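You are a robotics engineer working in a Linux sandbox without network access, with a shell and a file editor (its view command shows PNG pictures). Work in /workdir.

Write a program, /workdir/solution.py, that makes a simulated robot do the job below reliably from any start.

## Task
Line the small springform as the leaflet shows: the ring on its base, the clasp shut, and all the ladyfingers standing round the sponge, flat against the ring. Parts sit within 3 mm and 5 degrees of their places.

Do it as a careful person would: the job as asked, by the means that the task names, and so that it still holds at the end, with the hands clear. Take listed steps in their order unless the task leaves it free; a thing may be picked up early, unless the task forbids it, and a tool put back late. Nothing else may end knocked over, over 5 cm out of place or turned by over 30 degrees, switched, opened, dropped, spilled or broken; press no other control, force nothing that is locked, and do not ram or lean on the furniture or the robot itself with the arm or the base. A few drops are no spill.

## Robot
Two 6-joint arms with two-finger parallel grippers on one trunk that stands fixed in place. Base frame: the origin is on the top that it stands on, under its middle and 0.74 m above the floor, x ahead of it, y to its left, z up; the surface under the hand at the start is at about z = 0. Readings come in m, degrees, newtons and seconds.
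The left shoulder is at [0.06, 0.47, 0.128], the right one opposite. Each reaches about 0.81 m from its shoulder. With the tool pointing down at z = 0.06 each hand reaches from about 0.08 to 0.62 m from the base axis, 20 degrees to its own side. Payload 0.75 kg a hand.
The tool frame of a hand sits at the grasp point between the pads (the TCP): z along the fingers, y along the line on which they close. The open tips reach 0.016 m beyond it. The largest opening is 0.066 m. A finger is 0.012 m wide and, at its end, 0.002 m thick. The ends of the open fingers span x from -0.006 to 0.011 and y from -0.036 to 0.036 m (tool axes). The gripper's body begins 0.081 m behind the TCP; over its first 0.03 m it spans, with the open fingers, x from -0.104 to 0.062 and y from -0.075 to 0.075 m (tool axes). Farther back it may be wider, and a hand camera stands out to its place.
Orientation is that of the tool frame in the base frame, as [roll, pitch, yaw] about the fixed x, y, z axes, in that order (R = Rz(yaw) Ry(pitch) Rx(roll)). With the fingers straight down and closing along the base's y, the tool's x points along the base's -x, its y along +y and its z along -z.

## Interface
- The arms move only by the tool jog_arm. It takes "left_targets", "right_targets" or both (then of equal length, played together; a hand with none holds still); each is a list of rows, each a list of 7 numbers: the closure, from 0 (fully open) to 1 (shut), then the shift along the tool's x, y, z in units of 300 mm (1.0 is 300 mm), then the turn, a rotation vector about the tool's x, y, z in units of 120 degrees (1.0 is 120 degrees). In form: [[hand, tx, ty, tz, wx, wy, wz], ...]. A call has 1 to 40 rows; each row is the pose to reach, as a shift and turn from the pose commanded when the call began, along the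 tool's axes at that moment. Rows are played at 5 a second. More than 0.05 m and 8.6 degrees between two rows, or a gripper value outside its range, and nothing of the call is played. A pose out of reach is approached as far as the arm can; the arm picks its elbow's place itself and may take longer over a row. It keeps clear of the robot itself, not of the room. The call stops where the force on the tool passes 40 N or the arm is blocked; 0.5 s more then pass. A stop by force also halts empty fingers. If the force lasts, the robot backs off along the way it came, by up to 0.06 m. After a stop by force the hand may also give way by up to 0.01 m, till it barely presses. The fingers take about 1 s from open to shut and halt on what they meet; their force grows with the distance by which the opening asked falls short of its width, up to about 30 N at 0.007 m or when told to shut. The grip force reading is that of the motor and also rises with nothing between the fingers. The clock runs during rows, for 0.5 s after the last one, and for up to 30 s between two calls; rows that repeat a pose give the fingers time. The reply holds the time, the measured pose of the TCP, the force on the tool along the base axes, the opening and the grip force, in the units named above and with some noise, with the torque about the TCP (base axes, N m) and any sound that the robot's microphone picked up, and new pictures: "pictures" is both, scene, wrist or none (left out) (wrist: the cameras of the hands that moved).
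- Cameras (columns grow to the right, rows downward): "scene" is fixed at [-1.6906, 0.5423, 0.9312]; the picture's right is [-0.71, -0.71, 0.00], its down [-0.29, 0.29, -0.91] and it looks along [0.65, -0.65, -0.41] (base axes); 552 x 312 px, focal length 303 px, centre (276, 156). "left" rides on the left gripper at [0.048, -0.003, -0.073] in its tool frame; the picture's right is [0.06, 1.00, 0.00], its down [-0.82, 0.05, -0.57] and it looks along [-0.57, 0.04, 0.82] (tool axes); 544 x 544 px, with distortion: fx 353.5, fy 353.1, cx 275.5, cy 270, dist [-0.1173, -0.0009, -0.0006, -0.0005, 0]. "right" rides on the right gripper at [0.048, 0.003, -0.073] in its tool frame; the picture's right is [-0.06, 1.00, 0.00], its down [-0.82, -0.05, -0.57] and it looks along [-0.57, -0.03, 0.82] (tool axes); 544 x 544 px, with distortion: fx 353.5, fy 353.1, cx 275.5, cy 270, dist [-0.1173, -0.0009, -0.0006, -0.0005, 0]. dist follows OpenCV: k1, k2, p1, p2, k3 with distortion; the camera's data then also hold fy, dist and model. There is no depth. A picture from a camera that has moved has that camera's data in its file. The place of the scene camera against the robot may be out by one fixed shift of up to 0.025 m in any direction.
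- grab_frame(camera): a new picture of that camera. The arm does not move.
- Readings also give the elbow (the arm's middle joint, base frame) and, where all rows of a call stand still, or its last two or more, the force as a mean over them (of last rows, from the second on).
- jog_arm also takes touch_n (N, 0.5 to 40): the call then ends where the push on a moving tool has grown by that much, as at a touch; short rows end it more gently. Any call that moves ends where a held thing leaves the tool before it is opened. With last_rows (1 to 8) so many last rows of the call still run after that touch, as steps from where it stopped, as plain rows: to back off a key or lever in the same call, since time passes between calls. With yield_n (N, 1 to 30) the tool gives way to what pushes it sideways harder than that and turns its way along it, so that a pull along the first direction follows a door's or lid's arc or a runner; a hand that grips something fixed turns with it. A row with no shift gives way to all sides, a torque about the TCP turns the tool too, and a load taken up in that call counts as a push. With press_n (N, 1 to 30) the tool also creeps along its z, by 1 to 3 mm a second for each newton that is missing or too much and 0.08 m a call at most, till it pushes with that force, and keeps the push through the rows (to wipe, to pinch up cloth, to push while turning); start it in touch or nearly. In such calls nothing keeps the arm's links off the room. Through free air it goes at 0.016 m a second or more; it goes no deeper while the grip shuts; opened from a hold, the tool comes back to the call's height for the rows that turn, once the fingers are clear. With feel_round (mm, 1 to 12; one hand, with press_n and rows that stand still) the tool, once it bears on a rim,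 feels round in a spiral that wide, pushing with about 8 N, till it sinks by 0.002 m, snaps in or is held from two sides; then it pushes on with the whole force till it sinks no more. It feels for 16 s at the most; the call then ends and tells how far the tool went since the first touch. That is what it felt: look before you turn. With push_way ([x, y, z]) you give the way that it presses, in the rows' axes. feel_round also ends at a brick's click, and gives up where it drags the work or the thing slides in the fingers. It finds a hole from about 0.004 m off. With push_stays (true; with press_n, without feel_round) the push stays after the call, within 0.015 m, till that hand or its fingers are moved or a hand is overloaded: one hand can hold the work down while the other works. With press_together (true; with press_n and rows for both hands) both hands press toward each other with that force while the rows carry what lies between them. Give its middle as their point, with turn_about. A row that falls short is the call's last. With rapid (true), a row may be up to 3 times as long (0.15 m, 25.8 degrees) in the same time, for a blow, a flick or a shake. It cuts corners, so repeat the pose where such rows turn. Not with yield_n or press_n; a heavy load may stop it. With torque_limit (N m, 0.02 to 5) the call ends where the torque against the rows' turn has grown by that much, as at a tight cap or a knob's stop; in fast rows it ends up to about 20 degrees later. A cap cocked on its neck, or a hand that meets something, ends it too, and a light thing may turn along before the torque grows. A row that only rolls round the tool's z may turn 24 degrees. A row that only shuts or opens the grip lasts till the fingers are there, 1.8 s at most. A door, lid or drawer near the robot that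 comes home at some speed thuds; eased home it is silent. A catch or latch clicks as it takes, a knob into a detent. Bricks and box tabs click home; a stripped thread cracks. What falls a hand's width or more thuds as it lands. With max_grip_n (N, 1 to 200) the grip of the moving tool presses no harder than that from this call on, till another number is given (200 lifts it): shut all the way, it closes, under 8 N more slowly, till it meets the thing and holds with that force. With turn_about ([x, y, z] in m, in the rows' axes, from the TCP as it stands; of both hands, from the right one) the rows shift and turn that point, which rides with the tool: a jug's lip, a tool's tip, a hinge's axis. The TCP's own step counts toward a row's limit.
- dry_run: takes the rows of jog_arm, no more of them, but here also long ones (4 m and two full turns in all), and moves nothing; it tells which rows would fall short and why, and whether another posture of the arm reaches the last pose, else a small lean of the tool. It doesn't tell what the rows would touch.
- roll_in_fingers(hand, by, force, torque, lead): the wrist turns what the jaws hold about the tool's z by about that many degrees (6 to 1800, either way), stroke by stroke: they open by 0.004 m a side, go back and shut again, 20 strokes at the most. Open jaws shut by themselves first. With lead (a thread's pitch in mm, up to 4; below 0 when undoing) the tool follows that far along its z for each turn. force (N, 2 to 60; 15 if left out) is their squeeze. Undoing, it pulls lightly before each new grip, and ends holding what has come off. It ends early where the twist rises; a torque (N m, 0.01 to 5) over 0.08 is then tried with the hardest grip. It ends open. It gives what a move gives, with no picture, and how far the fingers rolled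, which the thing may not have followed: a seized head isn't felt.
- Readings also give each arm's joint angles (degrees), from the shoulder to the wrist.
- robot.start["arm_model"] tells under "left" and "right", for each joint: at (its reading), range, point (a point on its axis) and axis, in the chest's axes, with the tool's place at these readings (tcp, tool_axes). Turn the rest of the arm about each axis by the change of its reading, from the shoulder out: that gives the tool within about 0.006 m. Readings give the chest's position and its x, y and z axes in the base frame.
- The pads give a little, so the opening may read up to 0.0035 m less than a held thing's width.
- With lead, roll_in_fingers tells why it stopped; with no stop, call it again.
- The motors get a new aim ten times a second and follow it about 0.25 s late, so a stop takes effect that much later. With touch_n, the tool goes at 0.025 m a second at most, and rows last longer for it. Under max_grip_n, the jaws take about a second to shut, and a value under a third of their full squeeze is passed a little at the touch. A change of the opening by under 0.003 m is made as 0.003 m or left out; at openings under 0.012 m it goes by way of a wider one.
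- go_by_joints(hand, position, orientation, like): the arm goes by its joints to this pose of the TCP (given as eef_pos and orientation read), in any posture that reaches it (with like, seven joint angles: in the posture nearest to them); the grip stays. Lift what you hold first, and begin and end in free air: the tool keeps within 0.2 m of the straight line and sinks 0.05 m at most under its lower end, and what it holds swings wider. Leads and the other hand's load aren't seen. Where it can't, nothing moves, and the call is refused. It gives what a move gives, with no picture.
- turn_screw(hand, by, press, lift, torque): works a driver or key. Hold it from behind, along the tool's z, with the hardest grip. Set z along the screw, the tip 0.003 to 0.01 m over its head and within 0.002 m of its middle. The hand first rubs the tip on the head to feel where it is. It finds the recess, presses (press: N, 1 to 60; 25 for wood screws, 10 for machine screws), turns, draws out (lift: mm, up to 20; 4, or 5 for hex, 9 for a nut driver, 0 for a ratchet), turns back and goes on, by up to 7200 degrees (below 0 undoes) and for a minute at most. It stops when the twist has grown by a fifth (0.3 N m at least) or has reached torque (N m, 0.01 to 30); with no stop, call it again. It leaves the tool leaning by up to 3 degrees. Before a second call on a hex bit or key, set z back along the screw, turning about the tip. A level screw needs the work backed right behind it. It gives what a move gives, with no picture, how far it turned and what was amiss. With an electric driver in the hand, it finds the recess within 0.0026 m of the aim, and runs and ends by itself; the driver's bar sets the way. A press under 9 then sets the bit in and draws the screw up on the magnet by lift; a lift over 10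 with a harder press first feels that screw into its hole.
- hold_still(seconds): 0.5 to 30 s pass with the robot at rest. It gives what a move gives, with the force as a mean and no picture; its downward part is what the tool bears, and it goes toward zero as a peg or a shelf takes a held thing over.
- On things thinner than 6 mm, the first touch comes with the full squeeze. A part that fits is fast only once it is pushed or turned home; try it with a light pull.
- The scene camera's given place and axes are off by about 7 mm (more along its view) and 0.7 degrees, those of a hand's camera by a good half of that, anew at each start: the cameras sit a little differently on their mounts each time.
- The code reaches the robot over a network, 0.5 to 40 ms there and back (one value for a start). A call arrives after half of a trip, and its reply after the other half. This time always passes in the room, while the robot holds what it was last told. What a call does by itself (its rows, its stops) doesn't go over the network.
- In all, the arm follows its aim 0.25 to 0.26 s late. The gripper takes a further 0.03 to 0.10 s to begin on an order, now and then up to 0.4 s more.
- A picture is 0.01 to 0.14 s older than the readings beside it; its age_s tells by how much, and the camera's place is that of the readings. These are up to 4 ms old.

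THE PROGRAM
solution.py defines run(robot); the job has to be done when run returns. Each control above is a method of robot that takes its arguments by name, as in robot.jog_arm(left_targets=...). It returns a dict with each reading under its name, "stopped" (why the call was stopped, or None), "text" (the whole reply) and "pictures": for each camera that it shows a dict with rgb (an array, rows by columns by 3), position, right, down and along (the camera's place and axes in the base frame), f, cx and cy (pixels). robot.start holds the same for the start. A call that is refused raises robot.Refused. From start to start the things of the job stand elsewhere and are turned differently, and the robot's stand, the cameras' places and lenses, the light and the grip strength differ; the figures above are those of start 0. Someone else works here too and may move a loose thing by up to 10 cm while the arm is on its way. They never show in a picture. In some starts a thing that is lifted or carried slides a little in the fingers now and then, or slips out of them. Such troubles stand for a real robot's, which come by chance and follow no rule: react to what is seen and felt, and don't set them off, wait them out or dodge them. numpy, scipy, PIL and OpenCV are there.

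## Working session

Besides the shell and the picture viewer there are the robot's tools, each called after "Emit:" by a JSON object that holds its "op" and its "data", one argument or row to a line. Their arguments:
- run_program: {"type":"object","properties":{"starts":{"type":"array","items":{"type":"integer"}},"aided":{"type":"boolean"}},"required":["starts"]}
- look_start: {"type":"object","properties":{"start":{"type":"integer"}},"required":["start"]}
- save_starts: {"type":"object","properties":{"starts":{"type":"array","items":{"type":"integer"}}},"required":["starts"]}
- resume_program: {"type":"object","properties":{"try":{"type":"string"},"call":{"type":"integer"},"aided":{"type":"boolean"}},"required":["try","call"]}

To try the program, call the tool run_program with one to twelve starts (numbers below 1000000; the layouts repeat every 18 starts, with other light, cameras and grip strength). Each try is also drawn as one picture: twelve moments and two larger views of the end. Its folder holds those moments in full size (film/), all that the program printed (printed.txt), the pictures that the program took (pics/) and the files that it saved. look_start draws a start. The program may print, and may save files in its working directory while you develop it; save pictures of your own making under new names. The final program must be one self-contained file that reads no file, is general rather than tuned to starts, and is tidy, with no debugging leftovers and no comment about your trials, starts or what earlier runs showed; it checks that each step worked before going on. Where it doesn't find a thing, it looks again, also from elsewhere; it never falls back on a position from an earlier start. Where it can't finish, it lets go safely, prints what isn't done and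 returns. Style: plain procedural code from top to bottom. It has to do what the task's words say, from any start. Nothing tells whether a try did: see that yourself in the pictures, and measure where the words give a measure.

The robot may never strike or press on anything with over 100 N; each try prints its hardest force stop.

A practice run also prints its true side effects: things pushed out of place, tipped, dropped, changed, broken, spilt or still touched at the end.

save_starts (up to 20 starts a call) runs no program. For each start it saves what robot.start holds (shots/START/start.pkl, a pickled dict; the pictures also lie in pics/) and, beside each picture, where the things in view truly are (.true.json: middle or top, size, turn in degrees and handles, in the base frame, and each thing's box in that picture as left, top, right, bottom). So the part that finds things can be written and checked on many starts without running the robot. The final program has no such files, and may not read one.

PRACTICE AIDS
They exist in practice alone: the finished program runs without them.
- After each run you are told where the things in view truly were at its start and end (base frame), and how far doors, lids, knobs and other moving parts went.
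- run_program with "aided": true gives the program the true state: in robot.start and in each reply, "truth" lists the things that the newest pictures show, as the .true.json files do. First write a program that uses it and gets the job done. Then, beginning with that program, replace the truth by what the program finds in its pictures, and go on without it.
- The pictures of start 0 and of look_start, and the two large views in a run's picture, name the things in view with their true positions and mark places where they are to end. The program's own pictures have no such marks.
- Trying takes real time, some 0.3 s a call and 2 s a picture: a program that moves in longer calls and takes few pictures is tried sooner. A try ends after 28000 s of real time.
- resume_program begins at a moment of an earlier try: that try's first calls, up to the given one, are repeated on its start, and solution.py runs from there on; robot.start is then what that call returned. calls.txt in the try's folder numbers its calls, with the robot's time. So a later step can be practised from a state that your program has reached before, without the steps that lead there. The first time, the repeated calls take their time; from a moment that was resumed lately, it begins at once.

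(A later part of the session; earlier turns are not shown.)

View /workdir/pics/a.png

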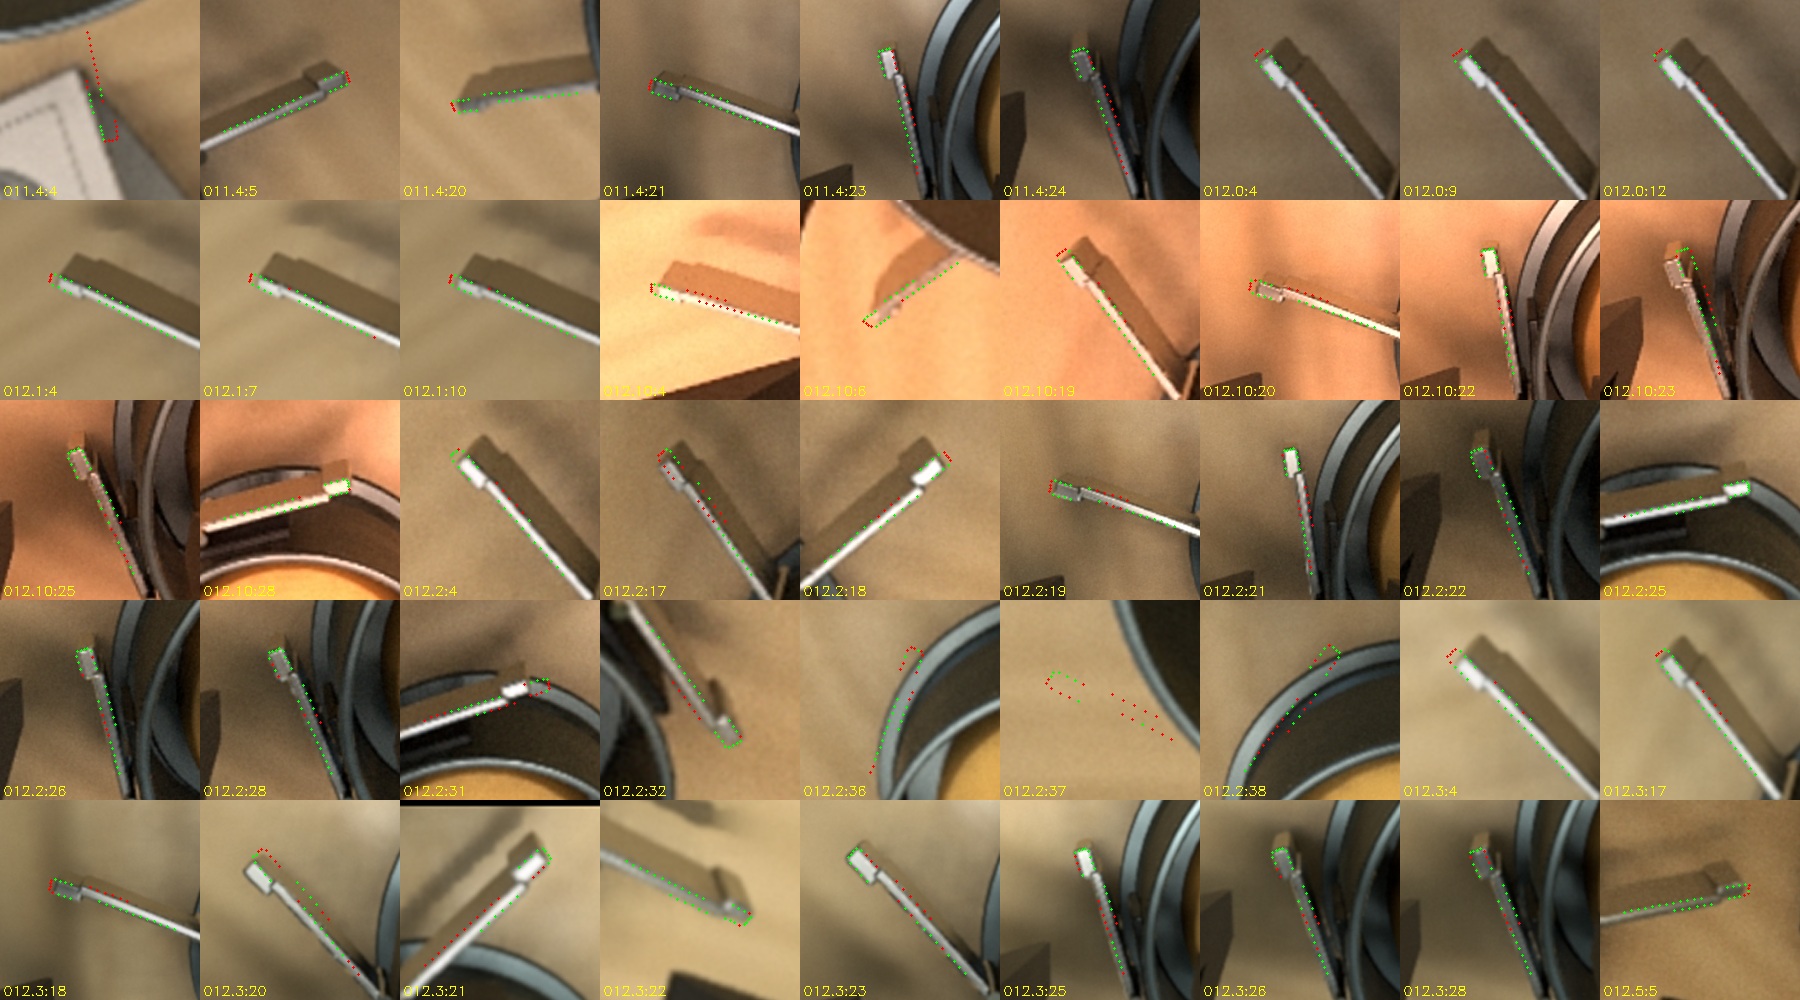

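```bash
cd /workdir/dev; ls -la; cat p1_core.py
```

```text
total 264108
drwxr-xr-x 2 agent agent     4096 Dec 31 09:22 .
drwxr-xr-x 7 agent agent     4096 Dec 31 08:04 ..
-rw-r--r-- 1 agent agent     2868 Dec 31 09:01 dbg.py
-rw-r--r-- 1 agent agent     1308 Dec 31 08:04 e1.py
-rw-r--r-- 1 agent agent     1689 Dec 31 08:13 e2.py
-rw-r--r-- 1 agent agent     1167 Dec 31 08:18 e3.py
-rw-r--r-- 1 agent agent     1738 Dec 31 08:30 e4.py
-rw-r--r-- 1 agent agent     3487 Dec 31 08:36 fing.pkl
-rw-r--r-- 1 agent agent     1085 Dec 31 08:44 fitb.py
-rw-r--r-- 1 agent agent     6061 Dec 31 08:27 fitc.py
-rw-r--r-- 1 agent agent      773 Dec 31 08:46 fitc2.py
-rw-r--r-- 1 agent agent     3780 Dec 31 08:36 fitf.py
-rw-r--r-- 1 agent agent     1797 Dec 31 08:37 fitk.py
-rw-r--r-- 1 agent agent     1955 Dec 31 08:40 fitl.py
-rw-r--r-- 1 agent agent     1292 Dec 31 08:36 fitr.py
-rw-r--r-- 1 agent agent      651 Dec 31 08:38 fitr2.py
-rw-r--r-- 1 agent agent     1251 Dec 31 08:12 geo.py
-rw-r--r-- 1 agent agent     3066 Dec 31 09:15 har.py
-rw-r--r-- 1 agent agent     1849 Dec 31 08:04 lib0.py
-rw-r--r-- 1 agent agent     3504 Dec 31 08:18 lib1.py
-rw-r--r-- 1 agent agent      729 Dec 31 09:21 mk.py
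-rw-r--r-- 1 agent agent     1063 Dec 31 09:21 off.py
-rw-r--r-- 1 agent agent    11824 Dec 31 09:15 p1_core.py
-rw-r--r-- 1 agent agent    18322 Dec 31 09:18 p2_vision.py
-rw-r--r-- 1 agent agent     3858 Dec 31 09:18 p3_find.py
-rw-r--r-- 1 agent agent     8854 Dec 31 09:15 p4_pan.py
-rw-r--r-- 1 agent agent     3414 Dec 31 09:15 p5_line.py
-rw-r--r-- 1 agent agent     1041 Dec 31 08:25 plot.py
-rw-r--r-- 1 agent agent 94815405 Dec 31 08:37 rackV.pkl
-rw-r--r-- 1 agent agent 80592822 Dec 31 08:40 rackV2.pkl
-rw-r--r-- 1 agent agent 94816930 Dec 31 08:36 ringV.pkl
-rw-r--r-- 1 agent agent      606 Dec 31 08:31 show.py
-rw-r--r-- 1 agent agent      664 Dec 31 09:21 sm.py
-rw-r--r-- 1 agent agent      379 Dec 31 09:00 sv.py
-rw-r--r-- 1 agent agent     1385 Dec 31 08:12 t1.py
-rw-r--r-- 1 agent agent      636 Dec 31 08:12 t2.py
-rw-r--r-- 1 agent agent      835 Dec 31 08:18 t3.py
-rw-r--r-- 1 agent agent     1011 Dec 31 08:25 t4.py
-rw-r--r-- 1 agent agent      377 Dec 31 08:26 t5.py
-rw-r--r-- 1 agent agent      622 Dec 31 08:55 v1.py
-rw-r--r-- 1 agent agent      860 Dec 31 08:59 v2.py
-rw-r--r-- 1 agent agent      582 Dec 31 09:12 v3.py
-rw-r--r-- 1 agent agent      664 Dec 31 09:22 v4.py
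-rw-r--r-- 1 agent agent     1813 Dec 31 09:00 x1.py
-rw-r--r-- 1 agent agent     1097 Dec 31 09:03 x2.py
-rw-r--r-- 1 agent agent      898 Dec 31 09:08 x3.py
-rw-r--r-- 1 agent agent      541 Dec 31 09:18 x4.py
"""Line a small springform: ring on the base, clasp shut, twelve ladyfingers round the sponge.

The left hand sets the ring on the base, shuts the clasp and brings the pan within reach of the
right hand, which stands the ladyfingers in it. The arms' readings are off by some degrees, so
every picture is matched against outlines of the parts, and one Kalman filter keeps track of the
arms' errors and of where the parts are.

Lengths are in mm, angles in radians, and poses are 4 x 4 matrices.
"""
import cv2
import numpy as np
from scipy.spatial.transform import Rotation

DEG = np.pi / 180
HANDS = ("left", "right")
SIDE = {"left": -1, "right": 1}

# The arms
UPPER_ARM, ELBOW_OFFSET, FOREARM, HAND_LENGTH = 300.0, 59.5, 300.0, 199.8
MAX_STRETCH = 598.0
JOINT_LOW = np.array([-171, -100, 5, -171, -101, -171]) * DEG
JOINT_HIGH = np.array([171, 68, 174, 171, 123, 171]) * DEG
JOINT_FRICTION = np.array([0.24, 0.60, 0.40, 0.18, 0.15, 0.28]) * DEG
JOINT_SAG = np.array([0, 0.3, 0.7, 0, 0.1, 0]) * DEG
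FULL_OPENING = 66.0
FINGERTIP, PAD_MIDDLE = 15.0, 4.0

# The parts
FLANGE_RADIUS, FLANGE_TOP, FLOOR_TOP = 70.0, 3.0, 10.5
SPONGE_RADIUS, SPONGE_TOP = 48.0, 30.0
RING_INSIDE, BEAD_RADIUS, BEAD, RING_HEIGHT = 61.3, 63.0, 1.5, 52.0
CLASP_PIVOT, LEVER_LENGTH = (12.0, -68.5, 28.0), 50.0
BISCUIT_HALF = np.array([14.0, 5.0, 40.0])
RACK_HALF, RACK_FLOOR, SOCKET_TOP = np.array([110.0, 55.0]), 12.0, 30.0
SOCKETS = [(x, y) for y in (-28.0, 28.0) for x in (-90.0, -54.0, -18.0, 18.0, 54.0, 90.0)]
BISCUITS = ["ladyfinger %d" % (k + 1) for k in range(len(SOCKETS))]
THINGS = ["base", "ring", "lever", "rack", "left fingers", "right fingers"] + BISCUITS

# How the job is done
CRUISING_HEIGHT, CARRYING_HEIGHT = 135.0, 178.0
WALL_GRIP_HEIGHT, BISCUIT_GRIP_HEIGHT, BISCUIT_FORCE = 43.0, 35.0, 4
SLOT_RADIUS = 55.0
PAN_REACH, POST_CLEARANCE = 470.0, 155.0
ANY_ANGLE, NEARLY_SHUT = np.arange(0, 91, 2), np.arange(0, 9, 2)
SEARCH_PLACES = {"base": [(300, 70), (300, 270), (220, -20), (300, 450)],
                 "ring": [(310, 310), (300, 120), (320, 480), (200, 200)],
                 "rack": [(330, -240), (280, -80), (320, -420)]}

# An arm's errors: joint offsets, bending, its stand, the camera's mount and what is left over
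OFFSETS, BENDING, STAND, MOUNT, SLACK = (slice(k, k + 6) for k in range(0, 30, 6))
SLACK_SIGMA = np.array([0.5] * 3 + [0.15 * DEG] * 3)
ARM_SIGMA = np.r_[np.array([1.5, 1.5, 1.5, 2.5, 2.5, 2.5]) * DEG, [0.7 * DEG] * 6,
                  [2.0] * 3, [0.3 * DEG] * 3, [5.0] * 3, [0.4 * DEG] * 3, SLACK_SIGMA]
INDEX = {"left": np.arange(30), "right": np.arange(30, 60)}
INDEX.update({name: 60 + 6 * k + np.arange(6) for k, name in enumerate(THINGS)})

# What the program knows while it runs
belief = np.zeros(60 + 6 * len(THINGS))
spread = np.zeros((len(belief), len(belief)))
parent, anchor, sounds = {}, {}, []
joints, width, opening, aim, sag, mount, last_look = {}, {}, {}, {}, {}, {}, {}


class Trouble(Exception):
    """A step did not work."""


# ---------------------------------------------------------------- poses and kinematics

def pose(shift=(0, 0, 0), turn=(0, 0, 0)):
    frame = np.eye(4)
    frame[:3, :3] = cv2.Rodrigues(np.array(turn, float))[0]
    frame[:3, 3] = shift
    return frame


def nudge(six):
    return pose(six[:3], six[3:])


def twist(frame):
    return np.r_[frame[:3, 3], Rotation.from_matrix(frame[:3, :3]).as_rotvec()]


def inverse(frame):
    return np.linalg.inv(frame)


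def apply(frame, points):
    return np.asarray(points, float) @ frame[:3, :3].T + frame[:3, 3]


def unit(vectors):
    return vectors / np.maximum(np.linalg.norm(vectors, axis=-1, keepdims=True), 1e-9)


def wrap(angle):
    return (angle + np.pi) % (2 * np.pi) - np.pi


def bearing(vector):
    return np.arctan2(vector[1], vector[0])


def heading(frame):
    return bearing(frame[:2, 0])


def lean(frame):
    return np.arccos(np.clip(frame[2, 2], -1, 1))


def flat(x, y, z=0.0, yaw=0.0):
    return pose((x, y, z), (0, 0, yaw))


def raised(frame, height):
    return flat(0, 0, height) @ frame


def pointing_down(x, y, z, yaw, pitch=0.0):
    return flat(x, y, z, yaw) @ pose(turn=(0, np.pi + pitch, 0))


def shoulder(hand):
    return np.array([60.0, -470.0 * SIDE[hand], 128.0])


def forward(hand, q):
    return (pose(shoulder(hand), (0, 0, q[0])) @ pose(turn=(0, q[1], 0))
            @ pose((ELBOW_OFFSET, 0, UPPER_ARM), (0, q[2], 0)) @ pose((0, 0, FOREARM), (0, 0, q[3]))
            @ pose(turn=(0, q[4], 0)) @ pose((0, 0, HAND_LENGTH), (0, 0, q[5])))


def wrist_of(hand, frame):
    return frame[:3, 3] - HAND_LENGTH * frame[:3, 2] - shoulder(hand)


def backward(hand, frame):
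    wrist = wrist_of(hand, frame)
    upper, kink = np.hypot(ELBOW_OFFSET, UPPER_ARM), np.arctan2(ELBOW_OFFSET, UPPER_ARM)
    bend = np.arccos(np.clip((wrist @ wrist - upper ** 2 - FOREARM ** 2) / (2 * upper * FOREARM), -1, 1))
    swing = bearing(wrist)
    lift = (np.arctan2(np.hypot(*wrist[:2]), wrist[2]) - kink
            - np.arctan2(FOREARM * np.sin(bend), upper + FOREARM * np.cos(bend)))
    rest = pose(turn=(0, -lift - bend - kink, 0)) @ pose(turn=(0, 0, -swing)) @ frame
    return np.array([swing, lift, bend + kink, bearing(rest[:2, 2]), lean(rest),
                     np.arctan2(rest[2, 1], -rest[2, 0])])


def tool_pose(hand, q=None, state=belief):
    """Where the tool truly is at these joint readings."""
    q = joints[hand] if q is None else q
    errors = state[INDEX[hand]]
    give, slope = errors[BENDING], np.sin(q[1] + q[2])
    bent = [0, give[0] * (np.sin(q[1] + 0.2) + slope - 1), give[1] * (slope - 1),
            give[2] * np.sin(q[3]) + 0.3 * give[3] * np.sin(q[5]),
            give[4] * np.sin(q[1] + q[2] + q[4]) + 0.3 * give[5] * np.cos(q[5]), 0]
    return nudge(errors[STAND]) @ forward(hand, q + errors[OFFSETS] + bent) @ nudge(errors[SLACK])


def camera_pose(hand, state=belief):
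    return tool_pose(hand, state=state) @ mount[hand] @ nudge(state[INDEX[hand]][MOUNT])


def reading_for(hand, goal):
    """The tool pose that is read when the tool is truly at the goal."""
    reading = goal
    for _ in range(5):
        q = backward(hand, reading)
        reading = goal @ inverse(tool_pose(hand, q)) @ forward(hand, q)
    return reading


def in_reach(hand, goal, margin=0.0):
    reading = reading_for(hand, goal)
    q = backward(hand, reading)
    return bool(np.linalg.norm(wrist_of(hand, reading)) < MAX_STRETCH - margin
                and np.all(q > JOINT_LOW + margin * DEG / 2) and np.all(q < JOINT_HIGH - margin * DEG / 2))


# ---------------------------------------------------------------- where things are

def place_of(name, state=belief):
    if name is None:
        return np.eye(4)
    if name in HANDS:
        return tool_pose(name, state=state)
    return place_of(parent[name], state) @ anchor[name] @ nudge(state[INDEX[name]])


def relative(name, other):
    return inverse(place_of(other)) @ place_of(name)


def loosen(name, mm, degrees):
    """Allow that a thing has moved by about this much along and about its own axes."""
    sigma = np.r_[np.broadcast_to(mm, 3), np.broadcast_to(degrees, 3) * DEG]
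    spread[INDEX[name], INDEX[name]] += sigma ** 2


def attach(name, holder, frame, mm, degrees):
    """From now on the thing is taken to ride on the holder (None: the table) at this pose."""
    parent[name], anchor[name] = holder, frame
    belief[INDEX[name]] = 0
    spread[INDEX[name], :] = 0
    spread[:, INDEX[name]] = 0
    loosen(name, mm, degrees)


def riders(name):
    """The thing and all that rides on it."""
    return [name] + [rider for other in parent if parent[other] == name for rider in riders(other)]


def carriers(name):
    """The thing and all that it rides on."""
    return [name] + (carriers(parent[name]) if parent.get(name) else [])


def remember():
    return belief.copy(), spread.copy(), dict(parent), dict(anchor)


def recall(memory):
    belief[:], spread[:] = memory[:2]
    for table, kept in zip((parent, anchor), memory[2:]):
        table.clear()
        table.update(kept)


# ---------------------------------------------------------------- moving

def take_readings(reply):
    for hand in HANDS:
        turn = Rotation.from_euler("xyz", reply[hand + "_orientation"], degrees=True).as_rotvec()
        joints[hand] = backward(hand, pose(np.array(reply[hand + "_eef_pos"]) * 1000, turn))
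        width[hand] = reply[hand + "_width"] * 1000
    sounds.extend(line for line in reply["text"].splitlines() if line.startswith("heard"))


def play(robot, hand, path, **options):
    """Play commanded tool poses, five a second. A stop on the way raises Trouble."""
    while path:
        steps = []
        for frame in path[:40]:
            step = twist(inverse(aim[hand]) @ frame)
            if np.linalg.norm(step[3:]) > 160 * DEG:
                break
            steps.append(step)
        closure = 1 - opening[hand] / FULL_OPENING
        rows = [np.r_[closure, step[:3] / 300, step[3:] / (120 * DEG)].tolist() for step in steps]
        reply = robot.jog_arm(**{hand + "_targets": rows}, **options)
        aim[hand], path = path[len(rows) - 1], path[len(rows):]
        take_readings(reply)
        if reply["stopped"] or "out of reach" in reply["text"]:
            aim[hand] = forward(hand, joints[hand] - sag[hand])
            raise Trouble("the %s arm was stopped: %s" % (hand, reply["stopped"] or "out of reach"))


def path_to(hand, command, stride):
    """Commanded poses on a straight line to these joint angles; the wrist turns as its joints allow."""
    begin, end = backward(hand, aim[hand]), forward(hand, command)[:3, 3]
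    fine = [forward(hand, begin + part * (command - begin)) for part in np.linspace(0, 1, 9)]
    turn = 8 * max(np.linalg.norm(twist(inverse(a) @ b)[3:]) for a, b in zip(fine, fine[1:]))
    count = int(max(np.linalg.norm(end - aim[hand][:3, 3]) / stride, turn / (7.5 * DEG))) + 1
    path = []
    for part in np.arange(1, count + 1) / count:
        frame = forward(hand, begin + part * (command - begin))
        frame[:3, 3] = (1 - part) * aim[hand][:3, 3] + part * end
        path.append(frame)
    return path


def joint_moves(hand, goal, tip):
    """Joint changes toward the goal. Joints that need to turn too little to come unstuck stay,
    and the others make up for them at the tip, a point in the tool's frame."""
    q = joints[hand]
    target = backward(hand, reading_for(hand, goal))
    if np.abs(target - q).max() > 10 * DEG:
        return target - q
    there = inverse(tool_pose(hand, target) @ pose(tip))
    effect = np.array([twist(there @ tool_pose(hand, target + step) @ pose(tip)) for step in np.eye(6) * 1e-5]).T
    effect *= np.array([1, 1, 1, 30, 30, 30])[:, None] / 1e-5
    moves, free = target - q, np.ones(6, bool)
    for least in ([0, 0, 0, 0.6, 0, 0.9], [0.025, 0.03, 0.03, 0, 0.03, 0]):
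        free &= np.abs(moves) > np.array(least) * DEG
        moves = np.zeros(6)
        moves[free] = np.linalg.lstsq(effect[:, free], effect @ (target - q), rcond=None)[0]
    return moves


def move(robot, hand, goal, stride=25.0, tip=(0, 0, FINGERTIP), rest=1):
    """Go straight to a true tool pose, aiming past it by the joints' friction and sag."""
    if not in_reach(hand, goal):
        raise Trouble("the %s hand cannot reach %s" % (hand, np.round(goal[:3, 3])))
    moves = joint_moves(hand, goal, tip)
    target = joints[hand] + moves
    command = np.where(moves != 0, target - sag[hand] + JOINT_FRICTION * np.sign(moves), backward(hand, aim[hand]))
    path = path_to(hand, command, stride)
    play(robot, hand, path + path[-1:] * rest)
    sag[hand] = sag[hand] + 0.6 * np.clip(joints[hand] - target, -DEG, DEG) * (moves != 0)


def grip(robot, hand, gap, force=200, rows=4):
    opening[hand] = gap
    play(robot, hand, [aim[hand]] * rows, max_grip_n=force)
```

```bash
cd /workdir/dev; cat p2_vision.py
```

```text
# ---------------------------------------------------------------- outlines of the parts
# An outline is a list of (points, tangents, colour) in the part's own frame, seen from the eye.
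# It runs anticlockwise round the part; colour weighs red, green and blue so that their sum rises
# on the way out of the part. ANY accepts every change.

EDGE_STRENGTH = 2.0
WARMER, COOLER, DARKER, LIGHTER, ANY = (1, 0, -1), (-1, 0, 1), (-1, 0, 0.3), (0.5, 0.5, 0), (0, 0, 0)


def circle(radius, z, count=120):
    angle = np.arange(count) * 2 * np.pi / count
    return (np.c_[radius * np.cos(angle), radius * np.sin(angle), np.full(count, float(z))],
            np.c_[-np.sin(angle), np.cos(angle), np.zeros(count)])


def arc(eye, radius, z, colour, facing=(-9, 9), rounding=0.0):
    """The part of a round edge over which the eye leans outward by a slope within facing."""
    points, tangents = circle(radius, z)
    slope = (points[:, :2] @ eye[:2] / radius - radius) / max(eye[2] - z, 1)
    keep = (slope > facing[0]) & (slope <= facing[1])
    points = points + rounding * unit(np.cross(tangents, eye - points))
    return points[keep], tangents[keep], colour


def line(begin, end, count, colour, inset=0.05):
    begin, end = np.array(begin, float), np.array(end, float)
    part = np.linspace(inset, 1 - inset, count)[:, None]
    return begin + part * (end - begin), np.tile(unit(end - begin), (count, 1)), colour


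def base_outline(eye):
    return [arc(eye, FLANGE_RADIUS, FLANGE_TOP - 0.3, WARMER, (-9, 0)),
            arc(eye, FLANGE_RADIUS - 0.1, 1.2, WARMER, (0, 9)),
            arc(eye, SPONGE_RADIUS - 4.5, SPONGE_TOP - 4.5, COOLER, (-9, -0.05), 5.0),
            arc(eye, SPONGE_RADIUS, FLOOR_TOP, COOLER, (0.05, 9))]


def ring_outline(eye):
    top = RING_HEIGHT - BEAD
    edges = [arc(eye, BEAD_RADIUS, top, WARMER, (-9, -0.03), BEAD), arc(eye, BEAD_RADIUS, top, ANY, (0.05, 9), -BEAD)]
    if parent.get("ring") != "base":
        edges.append(arc(eye, RING_INSIDE, 0, DARKER, (-9, -0.05)))
    return edges


def lever_outline():
    sides = [((24, -1.5), (41, -1.5), 6), ((43, -0.5), (50, -0.5), 4), ((50, -0.5), (50, 3.5), 4),
             ((50, 3.5), (42, 3.5), 4), ((40, 1.5), (5, 1.5), 12)]
    return [line((*begin, 9), (*end, 9), count, ANY, 0.15) for begin, end, count in sides]


def rack_outline(eye):
    corners = np.array([(1, -1), (1, 1), (-1, 1), (-1, -1), (1, -1)]) * RACK_HALF
    edges = []
    for begin, end in zip(corners, corners[1:]):
        along = end - begin
        slope = unit(np.array([along[1], -along[0]])) @ (eye[:2] - begin) / eye[2]
        z = 0 if slope > 0 else RACK_FLOOR
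        points, tangents, colour = line((*begin, z), (*end, z), int(np.linalg.norm(along) / 4), WARMER, 0.02)
        above = points[:, :2] + (eye - points)[:, :2] * (SOCKET_TOP - z) / (eye[2] - z)
        keep = ~np.all(np.abs(above[:, None] - SOCKETS) < (14, 19.5), axis=2).any(axis=1)
        edges.append((points[keep], tangents[keep], colour))
    return edges


def biscuit_mesh():
    cap, angle = np.meshgrid(np.linspace(0, np.pi / 2, 8), (np.arange(40) + 0.5) * np.pi / 20)
    across = [np.sign(part) * np.abs(part) ** 0.87 for part in (np.cos(angle), np.sin(angle))]
    end = np.stack([(10.4 + 3.6 * np.cos(cap)) * across[0], (4.0 + 1.05 * np.cos(cap)) * across[1],
                    31 + 9 * np.sin(cap)], -1).reshape(-1, 3)
    return np.vstack([end, end * (1, 1, -1)])


BISCUIT_MESH = biscuit_mesh()


def biscuit_outline(name, eye):
    toward = unit(eye)
    right = unit(np.cross((0.3, 0.9, 0.1), toward))
    rays = BISCUIT_MESH - eye
    seen = np.c_[rays @ right, rays @ np.cross(toward, right)] / -(rays @ toward)[:, None]
    hull = cv2.convexHull((seen * 1000).astype(np.float32), returnPoints=False)[:, 0]
    hull = np.r_[hull, hull[0]]
    run = np.r_[0, np.cumsum(np.linalg.norm(np.diff(seen[hull], axis=0), axis=1))]
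    count = int(np.clip(run[-1] * 110, 40, 120))
    where = np.interp((np.arange(count) + 0.5) / count * run[-1], run, np.arange(len(hull)))
    begin, end = BISCUIT_MESH[hull[where.astype(int)]], BISCUIT_MESH[hull[where.astype(int) + 1]]
    points = begin + (where % 1)[:, None] * (end - begin)
    points[:, :2] *= 1 - 0.047 * np.maximum(0, 1 - (points[:, 2:] / 30) ** 2)
    keep = points[:, 2] > (-18 if parent[name] == "rack" else -50)
    return [(points[keep], unit(end - begin)[keep], ANY)]


def finger_corners(hand, side):
    """Along a finger's outline: up its ridge, the ridge's end, both ends of the tip, up its far edge."""
    corners = np.array([(13.7, 13.1, -9.8), (9.05, 1.2, 15.2), (9.05, 0, 15.2), (-1.05, 0, 15.2), (-15.4, 3.9, -24.8)])
    return (corners + (0, width[hand] / 2, 0)) * (1, side, 1)


def fingers_outline(hand):
    edges = []
    for side in (1, -1):
        corners = finger_corners(hand, side)
        edges += [line(*corners[[k, k + 1][::side]], 14, LIGHTER, 0.12) for k in (0, 2, 3)]
    return edges


def outline(name, eye):
    if name in BISCUITS:
        return biscuit_outline(name, eye)
    if name.endswith("fingers"):
        return fingers_outline(parent[name])
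    if name == "lever":
        return lever_outline()
    return {"base": base_outline, "ring": ring_outline, "rack": rack_outline}[name](eye)


def solids(name):
    """Upright oval tubes that block the view: half axes, bottom, top and the share that is hollow."""
    if name in BISCUITS:
        return [(15.5, 6.3, -40, 41, 0)]
    if name == "ring":
        return [(65.5, 65.5, 0, RING_HEIGHT + 0.5, 0.92)]
    if name == "base":
        return [(49, 49, 0, SPONGE_TOP, 0)]
    return []


def own_solids(name):
    return {"ring": [(62.6, 62.6, 1, RING_HEIGHT - 4, 0.99)], "base": [(47.3, 47.3, 0, 24, 0), (60, 60, 0, 9, 0)]}.get(name, [])


def blocked(eye, points, solid):
    half_x, half_y, bottom, top, hollow = solid
    rise = eye[2] - points[:, 2] + 1e-6
    ends = np.clip(np.sort([(bottom - points[:, 2]) / rise, (top - points[:, 2]) / rise], axis=0), 0, 1)
    start, ray = points[:, :2] / (half_x, half_y), (eye - points)[:, :2] / (half_x, half_y)
    nearest = np.clip(-np.sum(start * ray, 1) / (np.sum(ray * ray, 1) + 1e-9), *ends)
    least, first, last = (np.linalg.norm(start + part[:, None] * ray, axis=1) for part in (nearest, *ends))
    return (ends[1] > ends[0]) & (least < 1) & (np.maximum(first, last) > hollow)


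# ---------------------------------------------------------------- pictures

def picture_pose(picture):
    turn = Rotation.from_matrix(np.c_[picture["right"], picture["down"], picture["along"]])
    return pose(np.array(picture["position"]) * 1000, turn.as_rotvec())


def project(view, points):
    """The pixels of points that are given in the camera's axes."""
    x, y = np.moveaxis(points[..., :2] / np.maximum(points[..., 2:], 1), -1, 0).clip(-3, 3)
    k1, k2, p1, p2, k3 = view["dist"]
    square = np.minimum(x * x + y * y, 2.2)
    scale = 1 + square * (k1 + square * (k2 + square * k3))
    return np.stack([view["cx"] + view["f"] * (x * scale + 2 * p1 * x * y + p2 * (square + 2 * x * x)),
                     view["cy"] + view["fy"] * (y * scale + 2 * p2 * x * y + p1 * (square + 2 * y * y))], -1)


def sample(image, pixels):
    grid = pixels.reshape(len(pixels), -1, 2).astype(np.float32)
    return cv2.remap(image, grid, None, cv2.INTER_LINEAR).reshape(pixels.shape[:-1] + image.shape[2:])


def in_camera(view, name, state=belief):
    return inverse(camera_pose(view["hand"], state)) @ place_of(name, state)


def clear_part(view, fingers=True):
    """A mask of the picture without its border and the fingers."""
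    mask = np.zeros(view["rgb"].shape[:2], np.uint8)
    mask[4:-4, 4:-4] = 1
    for side in (1, -1) if fingers else ():
        corners = finger_corners(view["hand"], side)
        back = np.linspace(0, 1, 8)[:, None]
        edge = np.vstack([corners[1] + 2.7 * back[::-1] * (corners[0] - corners[1]), corners[2],
                          corners[3] + 1.9 * back * (corners[4] - corners[3]), (-25, 90 * side, -60)])
        polygon = [project(view, apply(in_camera(view, view["hand"]), edge)).astype(np.int32)]
        cv2.fillPoly(mask, polygon, 0)
        cv2.polylines(mask, polygon, True, 0, 9)
    return mask


def view_of(picture, hand):
    """Make a picture ready for matching. The further the arm has moved, the less its slack is known."""
    joints[hand] = backward(hand, picture_pose(picture) @ inverse(mount[hand]))
    kept = np.exp(-np.linalg.norm(joints[hand] - last_look[hand]) / (40 * DEG) - 0.02)
    slack = INDEX[hand][SLACK]
    belief[slack] *= kept
    spread[slack, :] *= kept
    spread[:, slack] *= kept
    spread[slack, slack] += (1 - kept ** 2) * SLACK_SIGMA ** 2
    last_look[hand] = joints[hand]
    view = dict(picture, hand=hand, image=picture["rgb"].astype(np.float32))
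    view["clear"] = clear_part(view)
    return view


def look(robot, hand):
    return view_of(robot.grab_frame(camera=hand)["pictures"][hand], hand)


def visible_edges(view, name):
    """A thing's outline in the picture: pixels, outward normals, colours, pixels per mm, and how
    far each point moves along its normal when the thing shifts and turns."""
    frame, place = in_camera(view, name), place_of(name)
    eye = inverse(frame)[:3, 3]
    edges = outline(name, eye)
    points, tangents = (np.vstack([edge[k] for edge in edges]) for k in (0, 1))
    colours = np.vstack([np.tile(edge[2], (len(edge[0]), 1)) for edge in edges])
    pixels = project(view, apply(frame, points))
    if name.endswith("fingers"):
        keep = sample(clear_part(view, fingers=False), pixels) > 0
    else:
        keep = (sample(view["clear"], pixels) > 0) & (apply(frame, points)[:, 2] > 20)
        for other in parent:
            into = inverse(place_of(other)) @ place
            for solid in own_solids(name) if other == name else solids(other):
                keep &= ~blocked(apply(into, eye), apply(into, points), solid)
    points, tangents, pixels = points[keep], tangents[keep], pixels[keep]
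    shifts = np.stack([project(view, apply(frame, points + step)) - pixels for step in np.eye(3) * 0.01], 1) / 0.01
    along = unit(np.einsum("nk,nkp->np", tangents, shifts))
    normals = np.c_[-along[:, 1], along[:, 0]]
    slopes = np.einsum("nkp,np->nk", shifts, normals)
    return pixels, normals, colours[keep], np.linalg.norm(slopes, axis=1), np.c_[slopes, np.cross(points, slopes)]


def edge_profiles(view, pixels, normals, colours, reach):
    """Offsets along the normals, and how sharply the colour changes at each."""
    offsets = np.arange(-reach - 1, reach + 1.1, 0.5)
    across = pixels[:, None] + offsets[:, None] * normals[:, None]
    along = (normals[:, ::-1] * (1, -1))[:, None]
    shades = np.mean([sample(view["image"], (across + step * along).clip(0, len(view["image"]) - 1))
                      for step in (-2, -1, 0, 1, 2)], 0)
    change = (shades[:, 4:] - shades[:, :-4]) / 2
    return offsets[2:-2], np.where(colours.any(1)[:, None], np.einsum("nsc,nc->ns", change, colours).clip(0),
                                   0.7 * np.linalg.norm(change, axis=2))


def nearest_edges(view, pixels, normals, colours, reach):
    """How far off each point's edge lies, and whether it has one."""
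    offsets, strength = edge_profiles(view, pixels, normals, colours, reach + 0.5)
    before, middle, after = strength[:, :-2], strength[:, 1:-1], strength[:, 2:]
    peaks = (middle >= before) & (middle > after) & (middle > EDGE_STRENGTH)
    best = np.arange(len(pixels)), np.argmax(peaks * middle * np.exp(-(offsets[1:-1] / reach) ** 2), 1)
    fraction = (before - after)[best] / np.minimum((before - 2 * middle + after)[best], -1e-6)
    return offsets[1:-1][best[1]] + 0.25 * fraction.clip(-1, 1), peaks[best]


def best_guess(view, edges, doubt):
    """Of many poses within the doubt, the one whose outline lies on the most edges."""
    pixels, normals, colours, _, slopes = edges
    sigma = np.sqrt(np.einsum("ni,ij,nj->n", slopes, doubt, slopes).max())
    if sigma < 2:
        return np.zeros(6)
    reach = int(min(3 * sigma + 2, 70))
    offsets, strength = edge_profiles(view, pixels, normals, colours, reach)
    root, dice, best = np.linalg.cholesky(doubt + 1e-12 * np.eye(6)), np.random.default_rng(0), np.zeros((1, 6))
    for scatter in (1.2, 0.5, 0.25, 0.12):
        blur = max(1.0, 0.4 * sigma * scatter)
        merit = cv2.GaussianBlur(strength ** 2 / (strength ** 2 + 4 * EDGE_STRENGTH ** 2), (int(blur * 3) * 2 + 1, 1), blur)
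        tries = np.resize(best, (1500, 6)) + scatter * dice.standard_normal((1500, 6))
        where = np.rint(2 * (tries @ root.T @ slopes.T + reach)).astype(int).clip(0, len(offsets) - 1)
        score = merit[np.arange(len(pixels)), where].mean(1) * np.exp(-0.01 * np.sum(tries ** 2, 1))
        best = tries[np.argsort(-score)[:20]]
    return root @ best[0]


def fit(view, name, share=0.6, least=12, guess=True):
    """Match a thing's outline to the picture. If that share of it lies on edges, update the belief."""
    edges = visible_edges(view, name)
    if len(edges[0]) < least:
        return False
    before, back = belief.copy(), inverse(in_camera(view, name))
    effect = np.zeros((6, len(belief)))
    for part in {view["hand"], *carriers(name)}:
        for k in INDEX[part]:
            change = back @ in_camera(view, name, belief + 1e-5 * (np.arange(len(belief)) == k))
            effect[:, k] = change[[0, 1, 2, 2, 0, 1], [3, 3, 3, 1, 2, 0]] / 1e-5
    gain = spread @ effect.T
    doubt = effect @ gain
    pull = np.linalg.solve(doubt + 1e-12 * np.eye(6), best_guess(view, edges, doubt * guess))
    for reach in (5, 3, 2, 2):
        belief[:] = before + gain @ pull
        pixels, normals, colours, scale, slopes = visible_edges(view, name)
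        if len(pixels) < least:
            belief[:] = before
            return False
        offsets, found = nearest_edges(view, pixels, normals, colours, reach + int(np.median(scale) / 2))
        offsets += slopes @ doubt @ pull
        noise = np.hypot(0.6, 0.3 * scale)
        for tolerance in (reach, reach / 2, reach / 3):
            miss = (offsets - slopes @ doubt @ pull) / noise
            weights = found / noise ** 2 / (1 + (miss / tolerance) ** 2)
            information = slopes.T * weights @ slopes
            blend = inverse(np.eye(6) + information @ doubt)
            pull = blend @ (slopes.T * weights) @ offsets
    if np.mean(found & (np.abs(miss) < 1.3)) < share or pull @ doubt @ pull > 45:
        belief[:] = before
        return False
    belief[:] = before + gain @ pull
    spread[:] -= gain @ blend @ information @ gain.T
    spread[:] = (spread + spread.T) / 2
    return True


def search(view, name, middle, span):
    """The likeliest poses of a thing that stands on the table within span of the middle."""
    ticks = np.arange(-span - 130, span + 131, 2.0)
    x, y = np.meshgrid(middle[0] + ticks, middle[1] + ticks)
    yaws = np.arange(-177, 0, 3) * DEG if name == "rack" else [0.0]
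    scores, count = np.zeros((len(yaws),) + x.shape, np.float32), 0
    for points, tangents, colour in outline(name, np.array([0, 0, 300.0])):
        if not len(points):
            continue
        pixels = project(view, apply(in_camera(view, None), np.dstack([x, y, 0 * x + points[:, 2].mean()])))
        shade = cv2.GaussianBlur(sample(view["image"] @ np.float32(colour), pixels), (0, 0), 1)
        rise = np.dstack(np.gradient(shade)[::-1]) * cv2.erode(sample(view["clear"], pixels), np.ones((5, 5)))[..., None]
        rise /= np.linalg.norm(rise, axis=2, keepdims=True) + 2 * EDGE_STRENGTH
        for score, yaw in zip(scores, yaws):
            kernel = np.zeros((131, 131, 2), np.float32)
            cells = np.rint(apply(flat(0, 0, 0, yaw), points) / 2).astype(int) + 65
            np.add.at(kernel, (cells[:, 1], cells[:, 0]), apply(flat(0, 0, 0, yaw - np.pi / 2), tangents)[:, :2])
            score += sum(cv2.filter2D(rise[..., k], -1, kernel[..., k]) for k in (0, 1))
        count += len(points)
    scores *= (np.hypot(x - middle[0], y - middle[1]) < span) / count
    poses = []
    while scores.max() > 0.08 and len(poses) < 3:
        k, row, column = np.unravel_index(scores.argmax(), scores.shape)
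        poses.append(flat(x[row, column], y[row, column], 0, yaws[k]))
        scores *= np.hypot(x - x[row, column], y - y[row, column]) > 15
    return poses


def lever_pose(angle):
    """The lever on the ring when it stands open by this angle."""
    return flat(*CLASP_PIVOT, np.pi + angle)


def find_in(view, name, middle, span):
    """Find the base, the ring or the rack anew in this picture."""
    memory = remember()
    for frame in search(view, name, middle, span):
        attach(name, None, frame, (40, 40, 0.2), (0.05, 0.05, 10))
        if fit(view, name, least=60, guess=False):
            return True
        recall(memory)
    return False


def find_lever(view, turn, angles):
    """Find the lever, open by one of these angles, on a ring that may have turned by up to turn."""
    edges = lever_outline()
    points, tangents = (np.vstack([edge[k] for edge in edges]) for k in (0, 1))
    outward = 0.9 * np.cross(tangents, (0, 0, 1))
    yaws = np.arange(-turn, turn, 0.5) * DEG
    frames = np.array([in_camera(view, "ring") @ flat(0, 0, 0, yaw) for yaw in yaws])
    warmth, scores = view["image"] @ np.float32(WARMER), []
    for angle in angles:
        outside, inside = (project(view, np.array([apply(frame, points + side * outward)
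                                                   for frame in frames @ lever_pose(angle * DEG)])) for side in (1, -1))
        rise = (sample(warmth, outside) - sample(warmth, inside)) * sample(view["clear"], inside)
        scores.append(np.sum(rise / (np.abs(rise) + 12), 1))
    row, column = np.unravel_index(np.argmax(scores), np.shape(scores))
    memory = remember()
    attach("ring", parent["ring"], relative("ring", parent["ring"]) @ flat(0, 0, 0, yaws[column]),
           (1, 1, 0.2) if parent["ring"] else (20, 20, 0.2), (0.05, 0.05, 2))
    attach("lever", "ring", lever_pose(angles[row] * DEG), 0.1, (0.1, 0.1, 2))
    if fit(view, "ring", guess=False) and fit(view, "lever", least=22, guess=False):
        return True
    recall(memory)
    return False


def clasp_angle():
    return wrap(heading(relative("lever", "ring")) - np.pi)
```

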